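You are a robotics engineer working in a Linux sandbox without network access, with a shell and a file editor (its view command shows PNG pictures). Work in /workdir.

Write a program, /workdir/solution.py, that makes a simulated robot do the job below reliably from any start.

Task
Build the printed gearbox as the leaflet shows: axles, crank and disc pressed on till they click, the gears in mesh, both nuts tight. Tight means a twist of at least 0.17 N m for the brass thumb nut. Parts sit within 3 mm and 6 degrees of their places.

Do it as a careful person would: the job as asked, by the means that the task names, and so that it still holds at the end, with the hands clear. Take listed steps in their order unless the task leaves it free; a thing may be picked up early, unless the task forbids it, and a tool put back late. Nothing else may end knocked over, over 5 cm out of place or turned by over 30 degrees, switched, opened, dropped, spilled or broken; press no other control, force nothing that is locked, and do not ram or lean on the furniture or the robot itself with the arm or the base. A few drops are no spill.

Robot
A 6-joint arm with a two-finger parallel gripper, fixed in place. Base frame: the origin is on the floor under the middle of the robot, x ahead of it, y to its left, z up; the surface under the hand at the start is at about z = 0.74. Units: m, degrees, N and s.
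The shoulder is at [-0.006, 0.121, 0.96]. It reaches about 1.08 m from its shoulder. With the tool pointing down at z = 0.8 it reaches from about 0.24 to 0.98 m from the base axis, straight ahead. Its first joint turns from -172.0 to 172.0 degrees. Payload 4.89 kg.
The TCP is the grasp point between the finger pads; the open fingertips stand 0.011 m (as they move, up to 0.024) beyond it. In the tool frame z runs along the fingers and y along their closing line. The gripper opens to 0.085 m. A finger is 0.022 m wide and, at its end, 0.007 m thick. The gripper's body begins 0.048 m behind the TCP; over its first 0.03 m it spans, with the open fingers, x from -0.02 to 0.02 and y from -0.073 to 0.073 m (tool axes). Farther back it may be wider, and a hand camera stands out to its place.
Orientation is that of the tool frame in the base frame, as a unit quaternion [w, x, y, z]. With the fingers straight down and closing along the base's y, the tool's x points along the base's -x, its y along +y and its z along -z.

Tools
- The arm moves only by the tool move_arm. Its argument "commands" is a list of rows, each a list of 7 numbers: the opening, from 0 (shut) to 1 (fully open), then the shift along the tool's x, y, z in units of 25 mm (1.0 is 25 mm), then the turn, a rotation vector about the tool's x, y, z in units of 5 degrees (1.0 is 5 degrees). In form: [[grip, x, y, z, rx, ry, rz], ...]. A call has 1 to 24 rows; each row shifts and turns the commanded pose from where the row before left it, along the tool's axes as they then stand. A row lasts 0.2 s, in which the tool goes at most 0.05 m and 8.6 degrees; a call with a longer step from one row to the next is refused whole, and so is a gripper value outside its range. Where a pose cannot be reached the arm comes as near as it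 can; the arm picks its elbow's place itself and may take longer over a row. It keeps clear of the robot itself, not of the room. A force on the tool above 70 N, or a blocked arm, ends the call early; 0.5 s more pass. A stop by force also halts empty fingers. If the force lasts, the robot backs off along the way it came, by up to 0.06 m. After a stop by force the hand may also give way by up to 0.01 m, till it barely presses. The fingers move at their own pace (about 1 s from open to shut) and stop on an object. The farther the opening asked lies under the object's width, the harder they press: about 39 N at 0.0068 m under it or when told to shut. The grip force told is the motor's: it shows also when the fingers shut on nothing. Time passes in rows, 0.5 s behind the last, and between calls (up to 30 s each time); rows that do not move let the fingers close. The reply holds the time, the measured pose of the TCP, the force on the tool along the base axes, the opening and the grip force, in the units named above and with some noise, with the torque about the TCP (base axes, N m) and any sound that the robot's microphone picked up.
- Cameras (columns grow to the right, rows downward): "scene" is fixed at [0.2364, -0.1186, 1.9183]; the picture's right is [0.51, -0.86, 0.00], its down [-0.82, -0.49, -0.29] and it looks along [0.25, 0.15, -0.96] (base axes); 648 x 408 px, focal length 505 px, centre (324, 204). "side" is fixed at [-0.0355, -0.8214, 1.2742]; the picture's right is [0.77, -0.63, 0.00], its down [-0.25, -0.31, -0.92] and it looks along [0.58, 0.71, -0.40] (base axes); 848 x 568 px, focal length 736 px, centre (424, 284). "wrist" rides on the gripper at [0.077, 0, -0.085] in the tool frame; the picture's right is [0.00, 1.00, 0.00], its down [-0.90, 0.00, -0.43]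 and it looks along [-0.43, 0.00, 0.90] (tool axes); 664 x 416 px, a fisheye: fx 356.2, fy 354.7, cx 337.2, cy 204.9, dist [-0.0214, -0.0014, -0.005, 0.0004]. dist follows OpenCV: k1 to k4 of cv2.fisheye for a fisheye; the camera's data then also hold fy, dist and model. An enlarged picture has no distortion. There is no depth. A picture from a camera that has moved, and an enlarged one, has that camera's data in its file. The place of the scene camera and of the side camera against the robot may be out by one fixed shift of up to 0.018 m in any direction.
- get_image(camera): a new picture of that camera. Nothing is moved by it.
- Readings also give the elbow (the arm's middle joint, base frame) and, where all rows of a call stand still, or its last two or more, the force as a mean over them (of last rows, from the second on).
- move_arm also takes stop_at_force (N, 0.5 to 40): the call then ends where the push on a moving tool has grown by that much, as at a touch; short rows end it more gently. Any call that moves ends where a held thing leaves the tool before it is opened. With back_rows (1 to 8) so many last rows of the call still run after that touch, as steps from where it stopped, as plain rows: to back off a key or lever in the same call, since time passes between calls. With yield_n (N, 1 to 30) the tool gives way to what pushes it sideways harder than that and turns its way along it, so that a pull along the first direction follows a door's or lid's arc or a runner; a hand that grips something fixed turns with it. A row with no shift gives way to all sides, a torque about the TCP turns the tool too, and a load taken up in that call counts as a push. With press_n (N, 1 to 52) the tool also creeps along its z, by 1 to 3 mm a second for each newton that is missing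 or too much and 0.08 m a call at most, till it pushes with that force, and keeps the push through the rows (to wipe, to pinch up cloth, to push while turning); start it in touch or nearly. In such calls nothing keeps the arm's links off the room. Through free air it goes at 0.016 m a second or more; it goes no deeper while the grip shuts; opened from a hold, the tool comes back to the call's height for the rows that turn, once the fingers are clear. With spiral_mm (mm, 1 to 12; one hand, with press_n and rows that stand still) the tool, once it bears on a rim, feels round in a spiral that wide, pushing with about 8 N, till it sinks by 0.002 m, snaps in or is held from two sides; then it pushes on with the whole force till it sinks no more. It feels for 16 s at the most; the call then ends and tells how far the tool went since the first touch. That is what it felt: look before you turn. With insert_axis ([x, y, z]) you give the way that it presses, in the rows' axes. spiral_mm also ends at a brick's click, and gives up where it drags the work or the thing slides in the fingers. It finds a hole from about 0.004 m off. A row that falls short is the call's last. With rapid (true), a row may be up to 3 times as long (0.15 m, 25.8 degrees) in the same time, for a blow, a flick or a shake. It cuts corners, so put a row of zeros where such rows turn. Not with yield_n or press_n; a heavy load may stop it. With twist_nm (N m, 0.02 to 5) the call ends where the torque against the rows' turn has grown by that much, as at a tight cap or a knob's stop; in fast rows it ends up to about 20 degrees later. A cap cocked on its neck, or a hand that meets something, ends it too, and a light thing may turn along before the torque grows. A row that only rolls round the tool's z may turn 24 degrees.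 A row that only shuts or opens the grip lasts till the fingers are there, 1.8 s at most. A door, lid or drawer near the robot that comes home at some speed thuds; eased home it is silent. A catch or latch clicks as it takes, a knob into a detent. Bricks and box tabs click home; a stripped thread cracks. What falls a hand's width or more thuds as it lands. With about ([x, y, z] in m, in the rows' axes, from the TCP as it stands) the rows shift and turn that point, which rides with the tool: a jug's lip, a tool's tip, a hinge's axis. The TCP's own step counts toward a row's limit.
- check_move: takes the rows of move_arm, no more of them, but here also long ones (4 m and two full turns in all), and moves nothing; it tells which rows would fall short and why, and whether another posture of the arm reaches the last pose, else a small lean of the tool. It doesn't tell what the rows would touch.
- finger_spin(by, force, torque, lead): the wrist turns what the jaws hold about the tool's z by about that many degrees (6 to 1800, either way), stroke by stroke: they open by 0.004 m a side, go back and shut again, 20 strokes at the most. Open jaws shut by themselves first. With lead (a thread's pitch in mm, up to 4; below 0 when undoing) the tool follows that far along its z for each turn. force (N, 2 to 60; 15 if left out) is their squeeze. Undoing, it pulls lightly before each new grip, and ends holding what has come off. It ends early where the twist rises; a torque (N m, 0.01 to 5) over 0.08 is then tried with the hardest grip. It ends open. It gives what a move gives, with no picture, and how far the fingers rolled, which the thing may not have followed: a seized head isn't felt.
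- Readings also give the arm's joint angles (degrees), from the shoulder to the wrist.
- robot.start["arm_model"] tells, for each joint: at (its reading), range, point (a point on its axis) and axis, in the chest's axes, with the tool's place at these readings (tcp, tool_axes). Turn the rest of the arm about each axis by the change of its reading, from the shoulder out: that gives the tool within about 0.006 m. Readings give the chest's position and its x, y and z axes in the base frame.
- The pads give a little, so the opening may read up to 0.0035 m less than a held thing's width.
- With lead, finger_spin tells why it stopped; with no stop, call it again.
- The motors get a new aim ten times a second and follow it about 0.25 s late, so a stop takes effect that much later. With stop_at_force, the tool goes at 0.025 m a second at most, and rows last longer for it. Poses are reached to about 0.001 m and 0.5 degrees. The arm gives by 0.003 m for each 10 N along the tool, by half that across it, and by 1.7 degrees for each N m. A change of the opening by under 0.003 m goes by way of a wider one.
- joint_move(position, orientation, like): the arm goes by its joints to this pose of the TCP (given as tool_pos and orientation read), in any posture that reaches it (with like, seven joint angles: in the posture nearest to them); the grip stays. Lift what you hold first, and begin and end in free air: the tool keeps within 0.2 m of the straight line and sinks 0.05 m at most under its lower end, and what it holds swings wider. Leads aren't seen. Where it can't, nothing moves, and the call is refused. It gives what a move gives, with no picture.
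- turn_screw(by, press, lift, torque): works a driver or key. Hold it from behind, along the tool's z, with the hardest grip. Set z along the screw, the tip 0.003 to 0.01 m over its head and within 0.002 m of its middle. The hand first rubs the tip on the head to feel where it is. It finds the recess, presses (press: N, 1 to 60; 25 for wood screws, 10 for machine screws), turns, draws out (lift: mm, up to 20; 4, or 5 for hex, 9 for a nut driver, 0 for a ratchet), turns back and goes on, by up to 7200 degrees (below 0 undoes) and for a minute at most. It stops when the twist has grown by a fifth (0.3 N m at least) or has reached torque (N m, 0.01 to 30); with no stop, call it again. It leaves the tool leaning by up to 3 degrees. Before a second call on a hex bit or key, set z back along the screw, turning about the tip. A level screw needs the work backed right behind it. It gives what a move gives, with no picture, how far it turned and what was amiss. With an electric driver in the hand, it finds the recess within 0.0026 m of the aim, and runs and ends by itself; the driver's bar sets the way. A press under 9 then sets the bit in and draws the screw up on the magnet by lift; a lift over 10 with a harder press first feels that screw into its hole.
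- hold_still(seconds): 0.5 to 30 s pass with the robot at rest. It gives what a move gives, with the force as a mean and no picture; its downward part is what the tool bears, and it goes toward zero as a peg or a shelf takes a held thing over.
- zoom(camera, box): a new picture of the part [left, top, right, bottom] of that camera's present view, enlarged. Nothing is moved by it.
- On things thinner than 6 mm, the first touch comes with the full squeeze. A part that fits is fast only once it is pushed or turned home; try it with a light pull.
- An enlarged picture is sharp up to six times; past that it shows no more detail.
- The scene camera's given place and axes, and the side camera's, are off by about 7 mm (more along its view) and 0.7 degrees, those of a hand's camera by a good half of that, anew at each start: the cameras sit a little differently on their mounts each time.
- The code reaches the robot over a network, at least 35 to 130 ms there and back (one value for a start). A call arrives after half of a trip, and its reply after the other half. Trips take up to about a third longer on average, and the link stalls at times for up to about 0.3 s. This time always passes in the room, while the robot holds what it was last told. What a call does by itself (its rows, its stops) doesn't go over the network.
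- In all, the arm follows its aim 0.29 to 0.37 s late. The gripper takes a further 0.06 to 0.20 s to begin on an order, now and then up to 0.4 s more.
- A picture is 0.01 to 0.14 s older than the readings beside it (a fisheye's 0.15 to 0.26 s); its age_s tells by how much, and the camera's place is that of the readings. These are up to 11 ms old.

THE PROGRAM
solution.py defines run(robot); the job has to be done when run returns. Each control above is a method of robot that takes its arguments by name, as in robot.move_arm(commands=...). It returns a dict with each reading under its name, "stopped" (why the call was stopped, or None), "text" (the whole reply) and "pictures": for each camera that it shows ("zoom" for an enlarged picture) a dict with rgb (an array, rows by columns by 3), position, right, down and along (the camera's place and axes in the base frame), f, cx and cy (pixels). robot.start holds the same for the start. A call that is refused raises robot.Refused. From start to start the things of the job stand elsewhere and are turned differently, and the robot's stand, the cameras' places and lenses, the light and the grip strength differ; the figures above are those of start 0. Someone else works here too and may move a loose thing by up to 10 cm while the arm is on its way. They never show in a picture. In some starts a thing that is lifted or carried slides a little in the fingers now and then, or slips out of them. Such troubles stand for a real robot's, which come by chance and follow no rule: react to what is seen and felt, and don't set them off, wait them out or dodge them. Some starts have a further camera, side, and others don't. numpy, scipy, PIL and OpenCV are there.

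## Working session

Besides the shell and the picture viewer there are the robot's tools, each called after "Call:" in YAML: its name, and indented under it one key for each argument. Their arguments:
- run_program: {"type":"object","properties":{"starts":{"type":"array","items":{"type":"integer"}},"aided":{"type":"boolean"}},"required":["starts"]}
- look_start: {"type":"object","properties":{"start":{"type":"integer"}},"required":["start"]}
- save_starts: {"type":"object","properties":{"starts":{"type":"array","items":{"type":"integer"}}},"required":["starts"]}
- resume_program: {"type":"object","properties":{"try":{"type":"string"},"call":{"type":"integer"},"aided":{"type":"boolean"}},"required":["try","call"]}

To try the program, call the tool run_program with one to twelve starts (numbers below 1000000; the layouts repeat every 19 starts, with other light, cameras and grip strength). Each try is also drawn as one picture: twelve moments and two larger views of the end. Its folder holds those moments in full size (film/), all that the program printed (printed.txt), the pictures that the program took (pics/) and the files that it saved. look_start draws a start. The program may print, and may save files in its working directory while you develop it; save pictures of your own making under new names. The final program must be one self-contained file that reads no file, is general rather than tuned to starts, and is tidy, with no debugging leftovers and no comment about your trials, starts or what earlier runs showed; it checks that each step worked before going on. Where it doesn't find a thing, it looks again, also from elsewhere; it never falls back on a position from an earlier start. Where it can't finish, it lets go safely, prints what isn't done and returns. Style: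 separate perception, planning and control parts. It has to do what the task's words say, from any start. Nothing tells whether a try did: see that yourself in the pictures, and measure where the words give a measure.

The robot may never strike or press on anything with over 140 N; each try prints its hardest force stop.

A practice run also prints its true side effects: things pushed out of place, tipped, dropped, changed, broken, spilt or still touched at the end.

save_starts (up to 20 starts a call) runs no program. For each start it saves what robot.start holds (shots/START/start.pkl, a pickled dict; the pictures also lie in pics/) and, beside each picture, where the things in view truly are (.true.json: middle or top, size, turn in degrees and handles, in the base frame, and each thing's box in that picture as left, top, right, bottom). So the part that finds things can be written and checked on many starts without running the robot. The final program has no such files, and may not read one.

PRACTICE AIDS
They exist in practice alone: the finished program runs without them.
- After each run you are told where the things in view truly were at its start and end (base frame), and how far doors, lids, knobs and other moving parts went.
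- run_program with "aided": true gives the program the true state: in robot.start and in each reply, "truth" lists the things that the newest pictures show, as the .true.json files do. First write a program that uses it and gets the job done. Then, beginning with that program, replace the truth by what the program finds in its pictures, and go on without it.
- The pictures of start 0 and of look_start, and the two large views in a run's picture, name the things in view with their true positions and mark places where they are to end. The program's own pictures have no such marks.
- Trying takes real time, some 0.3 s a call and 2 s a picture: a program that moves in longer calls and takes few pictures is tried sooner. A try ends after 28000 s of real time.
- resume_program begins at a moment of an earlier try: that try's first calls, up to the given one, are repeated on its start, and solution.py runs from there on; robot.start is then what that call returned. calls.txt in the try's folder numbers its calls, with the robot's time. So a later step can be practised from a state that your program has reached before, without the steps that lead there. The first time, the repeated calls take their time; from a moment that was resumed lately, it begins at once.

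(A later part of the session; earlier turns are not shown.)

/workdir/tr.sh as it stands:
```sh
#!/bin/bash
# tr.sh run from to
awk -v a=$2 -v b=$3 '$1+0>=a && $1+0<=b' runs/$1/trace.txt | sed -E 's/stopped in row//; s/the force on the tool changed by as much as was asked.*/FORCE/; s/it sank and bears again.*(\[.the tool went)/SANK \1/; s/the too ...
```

View /workdir/v/a.png

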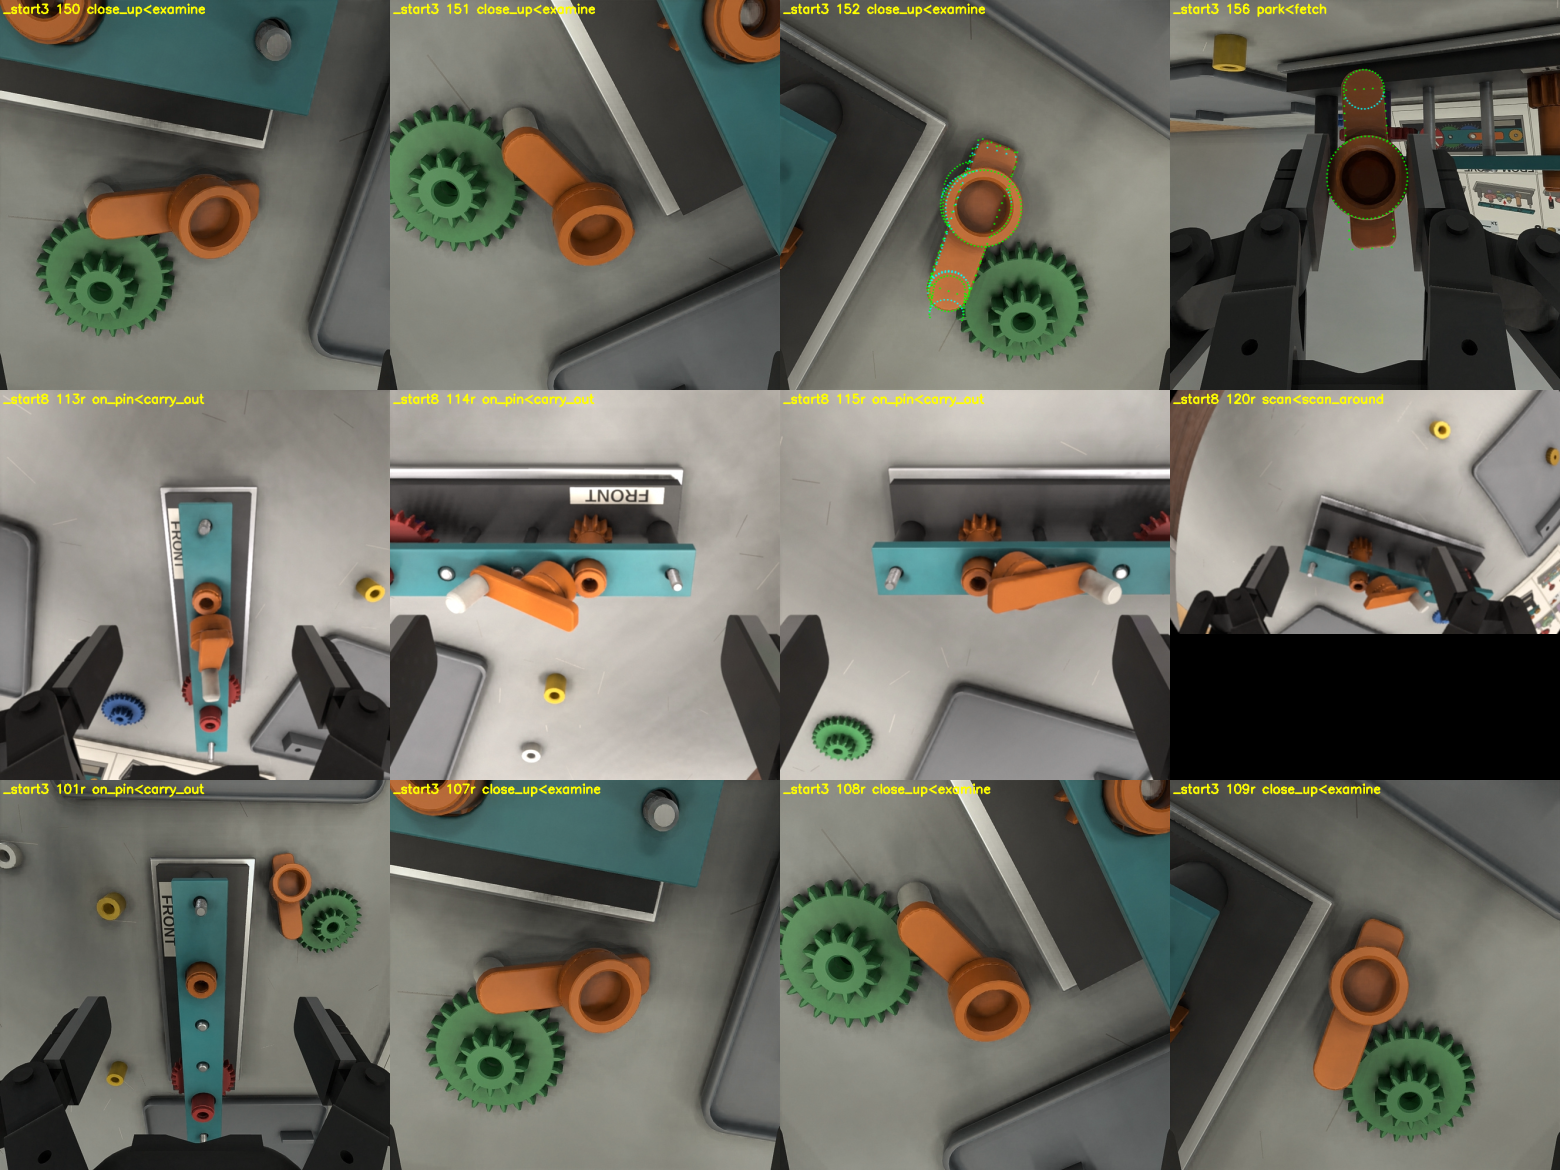

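```bash
cd /workdir && for r in 2 64 4 6 10 12; do echo "== $r"; grep -E "!!|stray|anyhow|resting|grip |on pin|shoving|dragging|refit" runs/021_start$r/trace.txt | awk '$1>480' | sed -E 's/ +/ /g' | grep -vE "on pin.* m 0\.[0-3]|resting [0-9]+s $|stray [0-9]+s $" | grep -E "crank|grip|shov|drag" | cut -c1-130 | head -48; done
```

```text
== 2
 486.8 !! INDUCED DROP crank 0 mm aside
 490.7 !! the crank at x = -58 mm: it slipped out of the fingers
 519.7 resting 0s crank [602. -70. 759.] 0.44
 531.7 anyhow 3s crank [583.9 -65.1 764.5] yaw -219.2 tilt 136.7 m 0.71
 549.5 anyhow 3s crank [584. -65.3 764. ] yaw -219.2 tilt 136.5 m 0.73
 549.5 grip 1s pitch 45 yaw -154 held [-2.8 0. 22.5] w 0.026 o 0.040 direct False cost 21.8
 560.9 refit crank [583.2 -65.5 764. ] yaw -220.6 tilt 136.5 m 0.71 moved [-0.8 -0.2 0. ]
 590.4 !! the crank at x = -58 mm: it is no longer where it was
 603.3 resting 0s crank [554. -74. 759.] 0.42
 615.9 anyhow 3s crank [546.6 -77.1 747.3] yaw 59.1 tilt 39.4 m 0.80
 631.0 anyhow 3s crank [546.2 -77. 747.5] yaw 59.0 tilt 40.5 m 0.80
 631.0 grip 5s pitch 0 yaw 21 held [ 42.5 -23.7 25.2] w 0.012 o 0.026 direct False cost 11.0
 645.9 refit crank [546. -77. 747.5] yaw 58.7 tilt 40.5 m 0.84 moved [-0.2 -0. 0. ]
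 654.6 !! the crank at x = -58 mm: it slipped out of the fingers
 669.7 stray 3s crank [592. -12. 752.] 0.79 t92
 688.0 anyhow 3s crank [578.1 3.1 753.6] yaw -84.2 tilt 96.3 m 0.77
 706.3 anyhow 4s crank [578. 3. 753.9] yaw -81.1 tilt 96.1 m 0.76
 706.3 grip 5s pitch 45 yaw -47 held [ 26.6 -32.8 41.6] w 0.012 o 0.026 direct False cost 16.8
 720.9 refit crank [577.8 3.2 753.9] yaw -81.1 tilt 96.1 m 0.79 moved [-0.2 0.2 0. ]
 752.3 grip 0s pitch 0 yaw -227 held [ 0. 0. 25.6] w 0.026 o 0.040 direct True cost 0.4
 761.1 refit crank [504.2 -70.8 738.6] yaw -227.1 tilt 0.0 m 0.79 moved [ 0.1 -0. 0. ]
 775.6 !! INDUCED DROP crank 8 mm aside
 779.3 !! the crank at x = -58 mm: it slipped out of the fingers
 808.8 stray 4s crank [496. 165. 751.] 0.75 t92
 827.9 anyhow 4s crank [475.8 161.9 753.5] yaw 41.3 tilt 95.9 m 0.75
 846.6 anyhow 4s crank [475.7 161.8 753.8] yaw 40.6 tilt 95.9 m 0.74
 846.6 grip 4s pitch 32 yaw 8 held [-2.8 0. 24.6] w 0.026 o 0.040 direct False cost 19.6
 860.8 refit crank [475.8 161.8 753.8] yaw 40.8 tilt 95.9 m 0.79 moved [ 0.1 -0. 0. ]
 894.0 anyhow 3s crank [505.1 193.2 738.6] yaw -85.4 tilt 0.0 m 0.27
 894.0 !! the crank at x = -58 mm: it is no longer where it was
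 911.7 stray 3s crank [514. 193. 750.] 0.79 t93
 929.7 anyhow 4s crank [494. 194.6 752.9] yaw 35.7 tilt 96.2 m 0.74
 948.2 anyhow 3s crank [494. 194.8 753.4] yaw 33.9 tilt 96.1 m 0.73
 948.2 grip 1s pitch 45 yaw -3 held [22.9 32.9 41.4] w 0.012 o 0.026 direct False cost 15.9
 959.6 refit crank [493.7 194.6 753.4] yaw 34.1 tilt 96.1 m 0.76 moved [-0.4 -0.3 0. ]
 989.0 grip 0s pitch 0 yaw -89 held [ 0. 0. 25.6] w 0.026 o 0.040 direct True cost 0.2
 996.7 refit crank [482.4 187. 738.6] yaw -89.5 tilt 0.0 m 0.66 moved [ 0.1 -0.4 0. ]
 1009.5 !! INDUCED DROP crank 1 mm aside
 1013.3 !! the crank at x = -58 mm: it slipped out of the fingers
 1042.8 stray 4s crank [497. 66. 839.] 0.78 t31
 1059.1 anyhow 5s crank [486.6 61.6 823. ] yaw 2.2 tilt 33.1 m 0.72
 1075.8 anyhow 5s crank [486.5 61.8 823.1] yaw 1.9 tilt 33.0 m 0.70
 1075.8 grip 3s pitch 32 yaw 23 held [ 0.1 0. 25.6] w 0.026 o 0.040 direct False cost 6.4
 1090.1 refit crank [486.6 61.9 823.1] yaw 1.8 tilt 33.0 m 0.77 moved [0.2 0.1 0. ]
 1113.2 grip 0s pitch 0 yaw 1 held [ 0. 0. 25.6] w 0.026 o 0.040 direct True cost 0.0
 1118.2 refit crank [482.6 190.5 738.6] yaw 0.8 tilt 0.0 m 0.86 moved [-0.2 -0. 0. ]
 1141.4 on pin crank [-0.1 -0.1 -0.1] yaw 0.4 m 0.72
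 1148.3 grip 0s pitch 0 yaw -30 held [ 0. 0. 32.4] w 0.052 o 0.066 direct True cost 0.0
== 64
 487.9 !! INDUCED DROP crank 6 mm aside
 491.4 !! the crank at x = -58 mm: it slipped out of the fingers
 519.4 resting 0s crank [479. 90. 759.] 0.84
 524.8 grip 0s pitch 0 yaw -38 held [ 0. 0. 25.6] w 0.026 o 0.040 direct True cost 0.1
 530.6 refit crank [479.3 90.5 739.1] yaw -217.5 tilt 0.0 m 0.86 moved [0.2 0.1 0. ]
 543.8 !! INDUCED DROP crank 1 mm aside
 547.1 !! the crank at x = -58 mm: it slipped out of the fingers
 574.8 stray 4s crank [568. 143. 839.] 0.77 t28
 590.8 anyhow 4s crank [566.5 153. 823.3] yaw -91.8 tilt 29.4 m 0.81
 606.5 anyhow 4s crank [566.5 152.9 823.6] yaw -91.9 tilt 29.4 m 0.76
 606.5 grip 6s pitch 32 yaw -86 held [-0.4 0. 25.6] w 0.026 o 0.040 direct False cost 6.7
 620.9 refit crank [566.6 152.9 823.6] yaw -91.9 tilt 29.4 m 0.78 moved [0.1 0. 0. ]
 645.7 grip 0s pitch 0 yaw 17 held [ 0. 0. 25.6] w 0.026 o 0.040 direct True cost 0.0
 650.3 refit crank [445.9 168.2 739.1] yaw 17.1 tilt 0.0 m 0.86 moved [-0. 0.3 0. ]
 663.2 !! INDUCED DROP crank 8 mm aside
 668.3 !! the crank at x = -58 mm: it slipped out of the fingers
 698.0 stray 5s crank [566. 141. 840.] 0.77 t30
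 714.6 anyhow 5s crank [565.7 151.4 824.3] yaw -92.5 tilt 31.4 m 0.79
 731.4 anyhow 6s crank [565.7 151.3 824. ] yaw -92.5 tilt 31.3 m 0.77
 731.4 grip 8s pitch 32 yaw -93 held [-0.1 0. 25.6] w 0.026 o 0.040 direct False cost 6.7
 749.4 refit crank [565.6 151.3 824. ] yaw -92.6 tilt 31.3 m 0.72 moved [-0.1 0.1 0. ]
 775.0 grip 0s pitch 0 yaw 23 held [ 0. 0. 25.6] w 0.026 o 0.040 direct True cost 0.0
 779.5 refit crank [446. 168.5 739.1] yaw 24.1 tilt 0.0 m 0.82 moved [ 0.2 -0.3 0. ]
 804.5 on pin crank [-0.1 -0. 0. ] yaw 0.3 m 0.57
 809.0 grip 0s pitch 0 yaw -15 held [ 0. 0. 32.4] w 0.052 o 0.066 direct True cost 0.0
 854.1 grip 0s pitch 0 yaw 0 held [ 0. 0. 25.7] w 0.025 o 0.039 direct True cost 0.1
 1044.8 grip 0s pitch 0 yaw 15 held [ 0. 0. 25.7] w 0.025 o 0.039 direct True cost 0.1
 1075.2 grip 0s pitch 0 yaw 60 held [ 0. 0. 25.7] w 0.025 o 0.039 direct True cost 0.2
 1164.2 grip 6s pitch 0 yaw -19 held [-6.8 0. 23.4] w 0.025 o 0.039 direct False cost 20.8
 1203.1 grip 0s pitch 0 yaw -30 held [ 0. 0. 25.7] w 0.025 o 0.039 direct True cost 0.1
== 4
 497.5 grip 0s pitch 0 yaw -3 held [ 0. 0. 43.9] w 0.018 o 0.032 direct True cost 0.0
 531.9 grip 0s pitch 0 yaw 15 held [ 0. 0. 53.9] w 0.018 o 0.032 direct True cost 0.0
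 565.8 grip 0s pitch 0 yaw 15 held [ 0. 0. 53.9] w 0.018 o 0.032 direct True cost 0.0
 605.1 grip 0s pitch 0 yaw -86 held [ 0. 0. 21.3] w 0.030 o 0.044 direct True cost 0.4
 642.0 grip 0s pitch 0 yaw 53 held [ 0. 0. 25.6] w 0.026 o 0.040 direct True cost 0.2
 650.8 refit crank [566.3 -69.1 738.8] yaw -127.0 tilt 0.0 m 0.86 moved [-0.1 0.1 0. ]
 667.1 !! INDUCED DROP crank 1 mm aside
 672.1 !! the crank at x = -58 mm: it slipped out of the fingers
 710.6 stray 4s crank [609. 194. 755.] 0.81 t88
 729.2 anyhow 5s crank [588.1 196.9 755.2] yaw -10.6 tilt 89.5 m 0.80
 748.4 anyhow 4s crank [588.1 196.6 755.7] yaw -11.0 tilt 89.4 m 0.77
 748.4 grip 10s pitch 16 yaw -9 held [-1.1 0. 23.8] w 0.026 o 0.040 direct False cost 22.5
 767.7 refit crank [587.8 196.4 755.7] yaw -10.9 tilt 89.4 m 0.81 moved [-0.3 -0.2 0. ]
 800.5 anyhow 4s crank [529.3 207.8 746.7] yaw -99.0 tilt 29.6 m 0.36
 800.5 !! the crank at x = -58 mm: it is no longer where it was
 818.5 stray 4s crank [538. 212. 750.] 0.80 t93
 836.7 anyhow 4s crank [517.9 210.5 753.3] yaw 44.2 tilt 96.1 m 0.78
 855.3 anyhow 4s crank [517.8 210.3 753.9] yaw 39.7 tilt 96.0 m 0.83
 855.3 grip 3s pitch 32 yaw 6 held [30.1 32.8 33.3] w 0.012 o 0.026 direct False cost 19.3
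 868.3 refit crank [517.9 210.7 753.9] yaw 39.3 tilt 96.0 m 0.85 moved [0.1 0.4 0. ]
 897.2 grip 0s pitch 0 yaw -79 held [ 0. 0. 25.6] w 0.026 o 0.040 direct True cost 0.2
 906.8 refit crank [504.3 202.2 738.8] yaw -79.0 tilt 0.0 m 0.87 moved [-0.4 -0.3 0. ]
 919.2 !! INDUCED DROP crank 2 mm aside
 923.3 !! the crank at x = -58 mm: it slipped out of the fingers
 951.2 stray 5s crank [538. 84. 839.] 0.80 t30
 968.2 anyhow 5s crank [527.8 80.8 822.9] yaw 10.0 tilt 31.3 m 0.75
 984.9 anyhow 5s crank [527.7 80.6 823.5] yaw 10.0 tilt 31.5 m 0.75
 984.9 grip 3s pitch 32 yaw 16 held [-6.5 0. 29.4] w 0.026 o 0.040 direct True cost 4.6
 998.3 refit crank [527.7 80.3 823.5] yaw 10.6 tilt 31.5 m 0.75 moved [-0. -0.3 0. ]
 1008.6 !! INDUCED DROP crank 1 mm aside
 1012.0 !! the crank at x = -58 mm: it slipped out of the fingers
 1016.4 on pin crank [ 0. -0. 0.4] yaw 4.0 m 0.41
 1059.4 !! the crank at x = -58 mm: it does not show in its place
 1088.6 stray 5s crank [534. 81. 839.] 0.79 t29
 1105.2 anyhow 5s crank [523.2 78.8 823.2] yaw 14.7 tilt 30.5 m 0.73
 1121.5 anyhow 5s crank [523.2 78.9 823.1] yaw 14.7 tilt 30.4 m 0.77
 1121.5 grip 4s pitch 32 yaw 11 held [-0.2 0. 25.6] w 0.026 o 0.040 direct False cost 6.4
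 1136.2 refit crank [523.1 79. 823.1] yaw 14.8 tilt 30.4 m 0.72 moved [-0.1 0.1 0. ]
 1158.8 grip 0s pitch 0 yaw 28 held [ 0. 0. 25.6] w 0.026 o 0.040 direct True cost 0.0
 1163.3 refit crank [508.9 203.8 738.8] yaw 28.1 tilt 0.0 m 0.88 moved [0.2 0.3 0. ]
 1185.7 on pin crank [-0. -0.1 -0.1] yaw 0.3 m 0.75
 1189.3 grip 0s pitch 0 yaw -30 held [ 0. 0. 32.4] w 0.052 o 0.066 direct True cost 0.0
 1243.1 grip 0s pitch 0 yaw 90 held [ 0. 0. 32.4] w 0.052 o 0.066 direct True cost 0.2
 1325.4 grip 8s pitch 0 yaw -77 held [-5.7 0. -4. ] w 0.052 o 0.066 direct False cost 32.2
 1379.5 grip 0s pitch 45 yaw -1 held [-13.9 0. 26.5] w 0.052 o 0.066 direct False cost 9.6
 1416.3 grip 0s pitch 0 yaw -15 held [ 0. 0. 32.4] w 0.052 o 0.066 direct True cost 0.0
 1447.7 grip 1s pitch 0 yaw 90 held [ 0. 0. 25.7] w 0.025 o 0.039 direct True cost 1.7
 1504.7 grip 0s pitch 0 yaw 0 held [ 0. 0. 25.7] w 0.025 o 0.039 direct True cost 0.1
== 6
 498.6 grip 0s pitch 8 yaw -45 held [ 0.8 -0. 23.2] w 0.030 o 0.044 direct True cost 3.9
 557.8 grip 1s pitch 24 yaw -11 held [ -2.1 -28.8 52. ] w 0.012 o 0.026 direct False cost 10.4
 565.1 refit crank [1043.6 -111.6 738.6] yaw -251.2 tilt 0.0 m 0.80 moved [ 0.1 -0.5 0. ]
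 587.5 grip 0s pitch 0 yaw -247 held [ 0. 0. 25.6] w 0.026 o 0.040 direct True cost 0.3
 594.2 refit crank [661.6 -69. 738.6] yaw -248.0 tilt 0.0 m 0.90 moved [-0.6 -0.2 0. ]
 606.9 !! INDUCED DROP crank 10 mm aside
 614.4 !! INDUCED DROP crank 1 mm aside
 618.1 !! the crank at x = -58 mm: it slipped out of the fingers
 773.5 stray 9s crank [723. 246. 839.] 0.82 t39
 795.0 anyhow 6s crank [710.3 250.2 823.7] yaw 19.8 tilt 39.9 m 0.82
 812.3 anyhow 6s crank [710.5 250.3 823.2] yaw 19.8 tilt 39.7 m 0.83
 812.3 grip 3s pitch 32 yaw -18 held [ 23.4 -23.7 44.6] w 0.012 o 0.026 direct False cost 9.8
 826.6 refit crank [710.4 250.1 823.2] yaw 19.8 tilt 39.7 m 0.86 moved [-0.1 -0.2 0. ]
 849.5 grip 0s pitch 0 yaw 63 held [ 0. 0. 25.6] w 0.026 o 0.040 direct True cost 0.2
 854.6 refit crank [494. 131.6 738.6] yaw 63.4 tilt 0.0 m 0.83 moved [0.7 0.7 0. ]
 866.1 !! INDUCED DROP crank 2 mm aside
 869.9 !! the crank at x = -58 mm: it slipped out of the fingers
 874.7 on pin crank [-0.1 0.1 0.3] yaw 1.0 m 0.78
 897.7 on pin crank [ 0.1 -0.1 0.1] yaw 1.3 m 0.64
 904.2 grip 0s pitch 0 yaw -15 held [ 0. 0. 32.4] w 0.052 o 0.066 direct True cost 0.0
 998.3 grip 3s pitch 32 yaw -60 held [-8. 0. 32.4] w 0.052 o 0.066 direct True cost 4.0
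 1125.2 grip 0s pitch 0 yaw -7 held [-6.6 0. 31.2] w 0.052 o 0.066 direct False cost 5.0
 1158.1 grip 0s pitch 0 yaw 0 held [ 0. 0. 32.4] w 0.052 o 0.066 direct True cost 0.0
 1197.9 grip 0s pitch 0 yaw 30 held [ 0. 0. 25.7] w 0.025 o 0.039 direct True cost 0.1
 1254.3 grip 0s pitch 0 yaw 15 held [ 0. 0. 25.7] w 0.025 o 0.039 direct True cost 0.2
 1277.4 grip 1s pitch 0 yaw 8 held [ 0. 0. 30.2] w 0.025 o 0.039 direct True cost 2.1
 1316.7 spin<_tighten [651.8 229.3 850.4] F [-0.5, 0.7, 0.0] Mz 0.06 gap 0.0054 23.0 ['fingers rolled: 150.0', 'strokes: 2'] the g
== 10
 523.6 grip 0s pitch 0 yaw -33 held [-8. 0. 25.6] w 0.026 o 0.040 direct True cost 1.6
 528.7 refit crank [ 943.9 -223. 739.1] yaw -33.4 tilt 0.0 m 0.81 moved [0.1 0.1 0. ]
 542.1 !! INDUCED DROP crank 1 mm aside
 546.1 !! the crank at x = -58 mm: it slipped out of the fingers
 550.9 on pin crank [-0.1 -0. 1. ] yaw 1.3 m 0.68
 569.0 on pin crank [-0.1 -0.1 0.4] yaw 1.5 m 0.77
 574.9 grip 0s pitch 0 yaw -45 held [ 0. 0. 32.4] w 0.052 o 0.066 direct True cost 0.0
 653.5 grip 0s pitch 24 yaw -2 held [ 0.4 0. 34.2] w 0.052 o 0.066 direct True cost 3.0
 719.4 grip 0s pitch 0 yaw 15 held [ 0. 0. 32.4] w 0.052 o 0.066 direct True cost 0.0
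 755.0 grip 0s pitch 0 yaw 0 held [ 0. 0. 25.7] w 0.025 o 0.039 direct True cost 0.1
 812.4 grip 1s pitch 0 yaw 0 held [ 0. 0. 25.7] w 0.025 o 0.039 direct True cost 1.4
 874.1 grip 11s pitch 0 yaw 75 held [ 8. 0. 25.7] w 0.025 o 0.039 direct False cost 7.2
 907.2 grip 25s pitch 0 yaw -120 held [ 8. -0. 25.7] w 0.025 o 0.039 direct False cost 9.2
 985.2 grip 0s pitch 0 yaw 0 held [ 0. 0. 25.7] w 0.025 o 0.039 direct True cost 0.1
== 12
 506.4 grip 0s pitch 0 yaw -64 held [ 0. 0. 25.6] w 0.026 o 0.040 direct True cost 0.1
 511.6 refit crank [ 523.6 -113.8 739.3] yaw -243.1 tilt 0.0 m 0.77 moved [0.2 0.1 0. ]
 526.4 !! INDUCED DROP crank 10 mm aside
 531.6 !! the crank at x = -58 mm: it slipped out of the fingers
 562.4 stray 3s crank [777. 127. 760.] 0.80 t9
 577.3 anyhow 3s crank [773.8 127.5 741.4] yaw -175.5 tilt 9.3 m 0.71
 592.1 anyhow 3s crank [773.8 127.7 741.5] yaw -175.6 tilt 9.6 m 0.74
 592.1 grip 0s pitch 8 yaw 4 held [ 0.2 0.2 25.6] w 0.026 o 0.040 direct True cost 2.2
 601.4 refit crank [773.9 127.8 741.5] yaw -175.7 tilt 9.6 m 0.80 moved [0.2 0.1 0. ]
 614.5 !! INDUCED DROP crank 2 mm aside
 618.1 !! the crank at x = -58 mm: it slipped out of the fingers
 646.4 stray 5s crank [711. 159. 839.] 0.74 t26
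 662.6 anyhow 5s crank [711.1 168.2 822.4] yaw -90.9 tilt 27.7 m 0.72
 678.8 anyhow 4s crank [711.1 168.2 821.8] yaw -90.8 tilt 27.7 m 0.70
 678.8 grip 1s pitch 24 yaw -92 held [ 0.5 0. 25.6] w 0.026 o 0.040 direct False cost 7.2
 688.7 refit crank [710.7 168. 821.8] yaw -90.8 tilt 27.7 m 0.67 moved [-0.4 -0.1 0. ]
 713.6 grip 0s pitch 0 yaw 11 held [ 0. 0. 25.6] w 0.026 o 0.040 direct True cost 0.0
 718.3 refit crank [572.7 67.9 739.3] yaw 11.7 tilt 0.0 m 0.79 moved [ 0.3 -0.8 0. ]
 727.9 !! the crank at x = -58 mm: it slipped out of the fingers
 755.9 resting 1s crank [490. 151. 759.] 0.40
 760.1 stray 3s crank [483. 152. 753.] 0.80 t92
 775.8 anyhow 3s crank [502.8 149.2 754.3] yaw -227.8 tilt 96.6 m 0.82
 793.9 anyhow 4s crank [503. 149.1 753.6] yaw -234.4 tilt 96.7 m 0.73
 793.9 grip 2s pitch 40 yaw -9 held [-26.5 33. 37.9] w 0.012 o 0.026 direct False cost 16.0
 805.1 refit crank [504.3 148.2 753.6] yaw -235.1 tilt 96.7 m 0.59 moved [ 1.2 -0.8 0. ]
 807.4 !! the crank at x = -58 mm: the fingers met something
 831.5 anyhow 3s crank [503.1 149. 753.2] yaw -233.0 tilt 96.7 m 0.74
 831.5 grip 2s pitch 32 yaw -9 held [ 2.7 0. 24.5] w 0.026 o 0.040 direct False cost 19.7
 842.5 refit crank [504.1 147.8 753.2] yaw -234.3 tilt 96.7 m 0.70 moved [ 1. -1.2 0. ]
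 875.5 anyhow 3s crank [461.3 125. 739.3] yaw -222.2 tilt 0.0 m 0.21
 875.5 !! the crank at x = -58 mm: it is no longer where it was
 892.6 stray 3s crank [445. 130. 752.] 0.85 t94
 907.6 anyhow 3s crank [459.1 145.2 754.9] yaw -167.6 tilt 96.4 m 0.80
 922.3 anyhow 3s crank [459.3 145.3 754.5] yaw -166.8 tilt 96.2 m 0.79
 922.3 grip 1s pitch 40 yaw 47 held [-27. 32.8 37.2] w 0.012 o 0.026 direct False cost 16.2
 932.3 !! the crank at x = -58 mm: there is no way to it
 947.2 anyhow 3s crank [459.3 145.3 754.3] yaw -166.0 tilt 96.1 m 0.78
 947.2 grip 1s pitch 32 yaw 47 held [ 2.7 0. 24.6] w 0.026 o 0.040 direct False cost 19.7
 958.2 refit crank [459.5 145.5 754.3] yaw -165.6 tilt 96.1 m 0.84 moved [0.2 0.2 0. ]
 990.9 anyhow 3s crank [430.2 135.4 739.3] yaw -55.1 tilt 0.0 m 0.22
 990.9 !! the crank at x = -58 mm: it is no longer where it was
 1008.1 stray 3s crank [421. 128. 754.] 0.54 t86
 1023.0 anyhow 3s crank [432.3 144.1 757.7] yaw -233.0 tilt 115.5 m 0.80
 1037.4 anyhow 3s crank [432.2 144. 758.3] yaw -230.2 tilt 115.5 m 0.77
 1037.4 grip 1s pitch 32 yaw 54 held [-2.1 0. 21.8] w 0.026 o 0.040 direct False cost 20.7
 1048.8 refit crank [432. 143.4 758.3] yaw -230.3 tilt 115.5 m 0.73 moved [-0.1 -0.6 0. ]
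 1082.9 anyhow 3s crank [443.4 117.6 739.3] yaw -233.5 tilt 0.0 m 0.17
 1082.9 !! the crank at x = -58 mm: it is no longer where it was
```

```bash
cd /workdir && ./tr.sh 021_start4 170 420 190 | grep -v "send<travel" | cut -c1-170 | head -130
```

```text
 170.1 send<fasten [598.6 93.7 815.2] held@[ 19.4 0.1 -13.9] F [0.4, 0.2, 3.3] Mz 0.02 gap 0.0076 22.4 
 171.9 send<set_fingers [598.7 93.6 813.9] F [0.0, 0.3, 0.3] Mz -0.03 gap 0.0173 0.0 
 173.8 send<rise [599.2 93.3 878. ] F [0.6, 0.6, -0.4] Mz 0.0 gap 0.0173 0.0 
 175.7 send<set_fingers [599.2 93.2 878.1] F [1.1, 0.2, 1.3] Mz 0.0 gap 0.0848 0.0 
 175.7 pic 38 on_pin<inspect
 175.7 base True base [578.1 90. 738.8] yaw 11.7 tilt 0.0 m 0.80
 175.7 on pin axle [ 0. -0. -0.5] yaw 0.0 m 0.87
 175.7 ===== 3 the axle at x = 58 mm
 179.2 pic 39 close_up<examine
 179.2 fit axle [766.3 444. 744.8] yaw 0.0 tilt 0.0 m 0.83
 179.2 pic 40 revisit<choose
 179.2 grip 0s pitch 0 yaw 30 held [ 0. 0. 69.] w 0.008 o 0.022 direct True cost 0.0
 181.5 send<set_fingers [774.9 449.4 883.1] F [0.6, -0.6, 0.2] Mz -0.01 gap 0.0216 0.1 
 183.3 pic 41 grasp<fetch
 183.3 refit axle [767. 444.1 744.8] yaw 0.0 tilt 0.0 m 0.82 moved [0.6 0.2 0. ]
 185.8 send<grasp [766.4 443.1 813.2] F [0.8, -0.4, 0.2] Mz -0.03 gap 0.0216 0.0 
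 187.2 send<set_fingers [766.4 443.2 813.2] F [-0.4, -0.3, 1.0] Mz 0.0 gap 0.0076 21.7 
 187.2 pic 42 grasp<fetch
 187.2 in hand axle moved [-0.1 0.1 -0. ] tilt 0.0 m 0.68 (was 0.82)
 188.9 send<fetch [766.5 443.1 843.7] held@[257.1 307.8 14.3] F [-0.1, -0.1, -0.2] Mz 0.01 gap 0.0076 21.1 
 193.0 pic 43 sight<_sight3
 193.0 in hand axle moved [0. 0. 0.] tilt 0.0 m 0.66 (was 0.68)
 193.0 base True base [578.6 89.9 738.8] yaw 11.8 tilt 0.0 m 0.74
 195.1 send<sink [633.5 101.6 841.7] held@[57.4 -0. 12.3] F [0.3, -0.4, -0.6] Mz 0.0 gap 0.0076 21.7 
 195.1 pic 44 sight<_sight3
 195.1 in hand axle moved [ 0. 0. -0.] tilt 0.0 m 0.61 (was 0.66)
 195.1 base True base [578.2 90.1 738.8] yaw 11.7 tilt 0.0 m 0.79
 196.5 send<sink [633.4 100.6 837.1] held@[57.5 -1.1 7.7] F [0.8, 0.2, -0.2] Mz 0.02 gap 0.0076 21.8 
 198.0 send<sink [633.6 101.8 833.3] held@[57.9 0. 3.9] F [0.9, -0.4, -0.1] Mz -0.02 gap 0.0076 21.8 
 199.7 send<lower [634.1 102.5 828.9] held@[58.6 0.6 -0.5] F [-0.2, 0.4, 0.3] Mz 0.0 gap 0.0076 22.1 6: FORCE
 201.0 send<sink [634. 102.5 832.6] held@[58.1 1. 3.2] F [0.5, 0.1, 0.3] Mz 0.01 gap 0.0076 21.4 
 202.6 send<lower [634.8 102. 828.6] held@[58.6 0.2 -0.8] F [-0.3, 0.3, 0.3] Mz 0.01 gap 0.0076 21.8 5: FORCE
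 203.8 send<sink [634.6 101.9 833. ] held@[58.4 0.1 3.6] F [-0.4, 0.0, -0.4] Mz 0.02 gap 0.0076 21.4 
 205.4 send<lower [634.3 102.1 828.7] held@[58.3 0.5 -0.7] F [-0.2, 0.4, 0.8] Mz 0.0 gap 0.0076 21.6 5: FORCE
 222.7 send<lower [634.3 103.9 826.6] held@[59. 1.6 -2.8] F [-0.7, -2.6, 6.6] Mz 0.01 gap 0.0076 21.4 [': [0.0, 0.0019, -0.0019]'] 
 222.7 !! the axle at x = 58 mm: it stuck 11 mm above its place
 224.8 send<rise [634.7 106.6 906.3] held@[59.6 5. 76.9] F [-0.4, 0.6, 0.0] Mz -0.02 gap 0.0076 22.5 
 226.3 send<rise [634.7 106.6 906.2] held@[59.6 5. 76.8] F [0.7, -0.9, -0.4] Mz 0.0 gap 0.0076 21.7 
 230.0 pic 45 sight<_sight3
 230.0 in hand axle SLID moved [ 0. 0.1 -4.7] tilt 0.0 m 0.66 (was 0.61)
 230.0 base True base [578.2 90. 738.8] yaw 11.7 tilt 0.0 m 0.84
 232.5 pic 46 sight<_sight3
 232.5 in hand axle moved [0. 0.2 0.1] tilt 0.0 m 0.69 (was 0.66)
 232.5 base True base [578.5 89.9 738.8] yaw 11.8 tilt 0.0 m 0.76
 234.6 send<sink [634.5 102.8 839.9] held@[58.9 1.5 15.1] F [-0.5, -0.1, -0.5] Mz -0.01 gap 0.0076 21.7 
 234.6 pic 47 sight<_sight3
 234.6 in hand axle moved [ 0. -0. -0.2] tilt 0.0 m 0.69 (was 0.69)
 234.6 base True base [578.1 89.8 738.8] yaw 11.9 tilt 0.0 m 0.74
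 236.2 send<sink [634.5 101.8 835.4] held@[59.1 0.3 10.9] F [0.3, -0.6, 0.5] Mz -0.03 gap 0.0076 21.5 
 237.5 send<sink [634.2 102. 832.8] held@[58.9 0.6 8.3] F [-0.1, -0.1, -1.1] Mz 0.01 gap 0.0076 22.2 
 238.8 send<sink [634.3 101.9 836.2] held@[58.5 0.7 11.7] F [-0.4, 0.1, -1.0] Mz -0.02 gap 0.0076 21.3 
 240.1 send<sink [633.2 102.2 832.6] held@[57.4 1.2 8.1] F [0.0, 0.0, 0.4] Mz -0.02 gap 0.0076 21.4 
 241.3 send<sink [634.1 102. 836.9] held@[58.3 0.8 12.4] F [-0.3, -1.2, 0.5] Mz 0.04 gap 0.0076 22.0 
 242.6 send<sink [634.3 102.1 833.5] held@[58.5 0.9 9. ] F [-0.1, -0.3, -0.3] Mz -0.04 gap 0.0076 21.4 
 244.3 send<lower [634.5 101.4 826.7] held@[58.5 0.1 2.2] F [-0.4, 0.0, 0.6] Mz -0.02 gap 0.0076 21.6 6: FORCE
 245.8 send<sink [634.2 101.6 832.6] held@[58.5 -0.3 8.1] F [0.2, 0.1, -0.4] Mz -0.01 gap 0.0076 21.5 
 247.6 send<lower [635.3 101.8 826.7] held@[59.7 -0.3 2.2] F [0.2, 0.4, 0.3] Mz 0.02 gap 0.0076 22.1 6: FORCE
 249.1 send<sink [633.9 101.9 832.6] held@[58.4 0.1 8.1] F [-0.2, -0.2, -0.2] Mz 0.01 gap 0.0076 22.2 
 250.8 send<lower [634.8 101.9 826.6] held@[59.3 -0.1 2.1] F [-0.5, -0.7, 0.2] Mz 0.01 gap 0.0076 21.8 6: FORCE
 268.1 send<lower [635.5 101.9 824.2] held@[59.9 0.4 -0.3] F [1.5, 2.7, 7.1] Mz 0.03 gap 0.0076 21.7 [': [0.0006, -0.0001, -0.0022]'] 
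 268.1 !! the axle at x = 58 mm: it stuck 14 mm above its place
 270.2 send<rise [634.6 100.1 901.2] held@[58.6 -1.2 76.7] F [0.2, 0.2, 0.6] Mz 0.02 gap 0.0076 21.7 
 275.9 pic 48 park<fit
 275.9 in hand axle SLID moved [ 0. 0.2 -6.6] tilt 60.1 m 0.56 (was 0.69)
 279.0 pic 49 park<fit
 279.0 in hand axle moved [-0. -0.1 0. ] tilt 60.1 m 0.53 (was 0.56)
 283.5 send<park [544.3 203.2 761.5] held@[ -2.5 69.3 -28.6] F [-0.9, 0.0, 0.4] Mz -0.03 gap 0.0076 21.8 18: FORCE
 284.8 send<set_fingers [544.3 203.2 761.5] F [-0.3, 0.4, 0.2] Mz 0.0 gap 0.0176 0.0 
 286.4 send<rise [544.9 203.4 815. ] F [0.1, 0.0, -1.0] Mz 0.0 gap 0.0176 0.1 
 287.9 send<rise [544.9 203.4 814.9] F [-0.2, 0.0, 0.1] Mz 0.02 gap 0.0176 0.1 
 290.0 send<set_fingers [544.9 203.4 814.9] F [0.1, 0.7, -0.5] Mz 0.0 gap 0.0847 0.1 
 295.3 pic 50 close_up<examine
 295.3 fit axle [562.8 146.7 742.8] yaw -249.2 tilt 90.0 m 0.79
 299.4 pic 51 close_up<examine
 299.4 fit axle [562.8 146.5 742.8] yaw -249.1 tilt 90.0 m 0.68
 299.4 pic 52 revisit<choose
 299.4 grip 1s pitch 45 yaw -249 held [30.9 0. 61.9] w 0.008 o 0.022 direct True cost 8.5
 302.5 send<set_fingers [551.3 194.1 847.9] F [0.4, -0.5, 0.2] Mz -0.02 gap 0.0219 0.0 
 306.4 pic 53 grasp<fetch
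 306.4 refit axle [565.5 146.7 742.8] yaw -249.4 tilt 90.0 m 0.88 moved [2.7 0.2 0. ]
 308.2 send<grasp [541.6 207.3 765.9] F [-0.3, -0.5, -0.7] Mz 0.0 gap 0.0219 0.1 
 309.9 send<set_fingers [541.5 207.3 766. ] F [0.0, -0.8, -0.4] Mz 0.0 gap 0.0075 22.4 
 309.9 pic 54 grasp<fetch
 309.9 in hand axle moved [-0.1 -0.2 -0.1] tilt 90.0 m 0.82 (was 0.88)
 311.7 send<fetch [541.9 208.4 796.4] held@[-0.3 59.1 12.4] F [1.3, 0.6, -0.3] Mz -0.01 gap 0.0075 22.1 
 319.8 pic 55 sight<_sight3
 319.8 in hand axle moved [-0. -0. -0.] tilt 0.3 m 0.63 (was 0.82)
 319.8 base True base [578.5 89.5 738.8] yaw 11.7 tilt 0.0 m 0.96
 321.9 send<sink [615.1 114.8 837.3] held@[57.4 0.9 11.3] F [0.5, -0.3, -0.4] Mz 0.0 gap 0.0075 21.5 
 321.9 pic 56 sight<_sight3
 321.9 in hand axle moved [ 0. -0. 0.] tilt 0.0 m 0.69 (was 0.63)
 321.9 base True base [578.7 89.3 738.8] yaw 11.7 tilt 0.0 m 0.91
 323.4 send<sink [615.1 114.8 832.8] held@[56.7 1.1 6.6] F [0.0, 0.1, -0.6] Mz -0.01 gap 0.0075 21.8 
 324.6 send<sink [616.3 113.4 829.7] held@[57.7 -0.4 3.5] F [0.1, 1.2, -0.8] Mz 0.01 gap 0.0075 21.8 
 326.3 send<lower [616.5 113.4 825.3] held@[58.3 -0.9 -0.7] F [-0.1, 0.7, 0.5] Mz 0.02 gap 0.0075 21.9 5: FORCE
 327.6 send<sink [616.6 113.4 828.7] held@[58.3 -0.7 2.6] F [0.3, 0.3, 0.1] Mz 0.0 gap 0.0075 21.6 
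 329.2 send<lower [617.8 113.3 825.1] held@[59.7 -1.5 -0.8] F [0.9, 0.1, 2.7] Mz 0.01 gap 0.0075 22.1 5: FORCE
 330.7 send<sink [616.8 113.3 828.2] held@[58.1 -1. 2. ] F [-0.1, -0.6, -0.2] Mz 0.0 gap 0.0075 22.1 
 332.4 send<lower [616.9 113.3 824.8] held@[58.3 -1.2 -1.3] F [-0.5, -0.5, 1.2] Mz -0.01 gap 0.0075 21.4 6: FORCE
 349.7 send<lower [615.5 114.2 819. ] held@[58.2 0.3 -6.9] F [0.6, 0.2, 8.0] Mz 0.01 gap 0.0075 22.0 [': [-0.0011, 0.0003, -0.0054]'] 
 349.7 !! the axle at x = 58 mm: it stuck 7 mm above its place
 351.8 send<rise [615.6 114. 903.6] held@[57.7 0.2 77.5] F [0.4, 0.3, 0.5] Mz 0.03 gap 0.0075 21.4 
 354.1 pic 57 sight<_sight3
 354.1 in hand axle SLID moved [ 0. -0.1 -12. ] tilt 0.0 m 0.39 (was 0.69)
 354.1 in hand SWING axle SLID moved [ 21.4 -0.6 -20.8] tilt 29.9 m 0.47 (was 0.69)
 354.1 base True base [578.5 89.8 738.8] yaw 11.7 tilt 0.0 m 0.95
 359.0 pic 58 park<line_up
 359.0 in hand axle SLID moved [-0. 0.7 -4.1] tilt 90.0 m 0.33 (was 0.47)
 359.0 in hand SWING axle SLID moved [-19.8 0.6 10.3] tilt 62.6 m 0.53 (was 0.47)
 362.6 pic 59 park<line_up
 362.6 in hand axle SLID moved [-0. -0.3 -1.9] tilt 84.8 m 0.47 (was 0.53)
 362.6 in hand SWING axle SLID moved [-4.1 -0.3 3.8] tilt 79.3 m 0.58 (was 0.53)
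 365.7 send<park [568.2 193.7 766.6] held@[-43.8 94.2 -22.2] F [-0.3, 0.2, -0.4] Mz -0.03 gap 0.0075 21.1 12: FORCE
 367.2 send<set_fingers [568.4 194.3 766.6] F [0.5, -0.1, 0.8] Mz -0.02 gap 0.0182 0.0 
 368.6 send<rise [567.9 192.9 801.5] F [0.1, -0.4, 0.4] Mz 0.04 gap 0.0182 0.0 
 370.5 send<set_fingers [567.9 192.9 801.5] F [-1.4, 0.4, 0.6] Mz 0.04 gap 0.0846 0.0 
 370.5 !! the axle at x = 58 mm: there is no way to its place with this grip
 372.2 send<rise [568.5 194.9 855.7] F [-0.6, 0.3, 0.7] Mz 0.02 gap 0.0846 0.1 
 373.3 send<set_fingers [568.5 194.9 855.5] F [-0.6, -0.8, -0.3] Mz 0.02 gap 0.0846 0.1 
 376.4 pic 60 close_up<examine
 376.4 fit axle [515.4 173.3 742.8] yaw 24.0 tilt 90.0 m 0.64
 380.5 pic 61 close_up<examine
 380.5 fit axle [582.1 196.1 742.8] yaw -159.7 tilt 90.0 m 0.27
 387.2 pic 62 close_up<examine
 387.2 fit axle [581.9 195.9 742.8] yaw -160.0 tilt 90.0 m 0.19
 387.2 fit axle [581.6 197. 742.8] yaw -159.3 tilt 90.0 m 0.36
 387.2 anyhow 2s axle [516.3 171.8 743.4] yaw 23.2 tilt 90.1 m 0.79
 387.2 pic 63 revisit<choose
 387.2 grip 0s pitch 45 yaw 23 held [31.3 -0. 61.5] w 0.008 o 0.022 direct True cost 8.1
 391.7 send<set_fingers [553.8 178.9 846.7] F [0.1, 0.2, 0.0] Mz 0.01 gap 0.0225 0.1 
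```

```bash
cd /workdir && ./tr.sh 021_start3 870 893 330; ./tr.sh 021_start12 842 872 200
```

```text
 870.5 send<fetch [674.3 130.6 806.7] held@[-104. 64.3 36.7] F [0.7, 0.3, -0.8] Mz 0.0 gap 0.0274 42.2 
 876.4 send<travel [496.5 42.2 934.2] held@[ -26. -104.8 161.7] F [0.1, -1.0, -0.1] Mz 0.02 gap 0.0268 41.8 
 878.7 send<travel [461. 30.8 820.8] held@[ -10.4 -138.4 52.4] F [0.5, -0.4, 0.2] Mz 0.03 gap 0.0268 41.6 ["out of reach, approached as far as the arm can: row 8 (row 8: the arm would meet the robot's body; short by 0.004 m and 0.0 degrees)"] 
 878.7 pic 156 park<fetch
 878.7 in hand crank moved [-0. -0.1 -0.3] tilt 85.1 m 0.53 (was 0.69)
 881.2 send<travel [459.2 29.6 824.6] held@[ -9.2 -140.6 56.3] F [-0.3, -1.0, -0.6] Mz 0.0 gap 0.0268 41.9 ["out of reach, approached as far as the arm can: row 7 (row 7: the arm would meet the robot's body; short by 0.018 m and 0.0 degrees)"] 
 881.2 !! the crank at x = -58 mm: there is no place to set it down
 883.1 send<rise [459.3 28.2 885.5] held@[ -7.8 -140.5 117.2] F [0.3, 0.1, -1.0] Mz -0.02 gap 0.0268 41.7 
 885.4 send<travel [460. 29.4 827.2] held@[ -9.1 -139.6 59. ] F [0.1, 0.0, 1.2] Mz 0.02 gap 0.0268 42.1 ["out of reach, approached as far as the arm can: row 6 (row 6: the arm would meet the robot's body; short by 0.011 m and 0.0 degrees)"] 
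 885.4 !! the crank at x = -58 mm: there is no place to set it down
 887.3 send<rise [460.1 29.7 885.8] held@[ -9.4 -139.5 117.6] F [0.2, -0.3, 0.5] Mz -0.02 gap 0.0268 41.8 
 889.6 send<travel [459.1 27.4 822.3] held@[ -7. -140.7 54. ] F [0.2, -0.3, 0.2] Mz 0.05 gap 0.0268 41.7 ["out of reach, approached as far as the arm can: row 6 (row 6: the arm would meet the robot's body; short by 0.007 m and 0.0 degrees)"] 
 889.6 pic 157 park<line_up
 889.6 in hand crank moved [-0. 0.2 0.1] tilt 85.4 m 0.54 (was 0.53)
 892.1 send<travel [458.4 29.4 824.8] held@[ -8.9 -141.2 56.6] F [-0.2, 0.2, 0.2] Mz -0.01 gap 0.0268 41.5 ["out of reach, approached as far as the arm can: row 7 (row 7: the arm would meet the robot's body; short by 0.02 m and 0.0 degrees)"] 
 892.1 !! the crank at x = -58 mm: there is no place to set it down
 842.5 send<travel [492.3 149.8 801.3] F [0.0, -0.5, 0.2] Mz 0.02 gap 0.0402 0.1 
 842.5 pic 147 grasp<fetch
 842.5 refit crank [504.1 147.8 753.2] yaw -234.3 tilt 96.7 m 0.70 moved [ 1. -1.2 0. ]
 844.5 send<grasp [493.8 149.9 776.9] F [-0.7, 0.5, 1.1] Mz -0.01 gap 0.0402 0.1 
 846.0 send<set_fingers [493.8 149.9 776.9] F [0.0, 0.3, 0.4] Mz -0.01 gap 0.0263 27.8 
 846.0 pic 148 grasp<fetch
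 846.0 in hand crank SLID moved [-0.3 -1.2 0.2] tilt 96.7 m 0.68 (was 0.70)
 847.9 send<fetch [493.2 150.6 806.1] held@[ -37.5 -207.6 21.4] F [-0.4, 0.3, -0.2] Mz 0.03 gap 0.0263 27.7 
 852.6 send<travel [499.2 158.6 797.2] held@[ -41.5 -228.1 16.6] F [0.8, -0.5, 0.5] Mz -0.02 gap 0.0258 27.6 
 852.6 pic 149 park<fetch
 852.6 in hand crank moved [ 0. 0.5 -0. ] tilt 30.0 m 0.51 (was 0.68)
 855.5 send<travel [500.2 156.3 786.8] held@[ -39.7 -227.3 6.3] F [-0.5, 0.0, -0.8] Mz -0.01 gap 0.0258 27.6 
 855.5 pic 150 park<fetch
 855.5 in hand crank moved [-0. 0.1 -0.2] tilt 30.0 m 0.50 (was 0.51)
 859.0 send<park [498.8 156.6 765.7] held@[ -40.1 -228.6 -14.7] F [1.5, -1.5, 1.1] Mz 0.0 gap 0.0258 28.3 
 860.3 send<set_fingers [498.6 156.7 765. ] F [0.3, -0.3, 0.2] Mz 0.03 gap 0.0362 0.0 
 862.3 send<rise [496.9 157.3 830.4] F [0.8, -0.3, 0.5] Mz 0.01 gap 0.0362 0.0 
 864.2 send<set_fingers [496.9 157.3 830.3] F [-0.4, 0.2, 0.5] Mz -0.01 gap 0.0852 0.1 
 867.0 send<travel [482.4 151.1 863.7] F [0.2, -0.1, -0.1] Mz -0.01 gap 0.0852 0.1 
 867.0 pic 151 close_up<examine
 867.0 fit crank [452.2 138.5 739.3] yaw -53.9 tilt 0.0 m 0.15
 870.3 send<travel [474.8 156.5 863.5] F [0.2, 0.3, 0.5] Mz -0.01 gap 0.0852 0.1 
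 870.3 pic 152 close_up<examine
 870.3 fit crank [454.7 136.5 739.3] yaw -54.2 tilt 0.0 m 0.18
```

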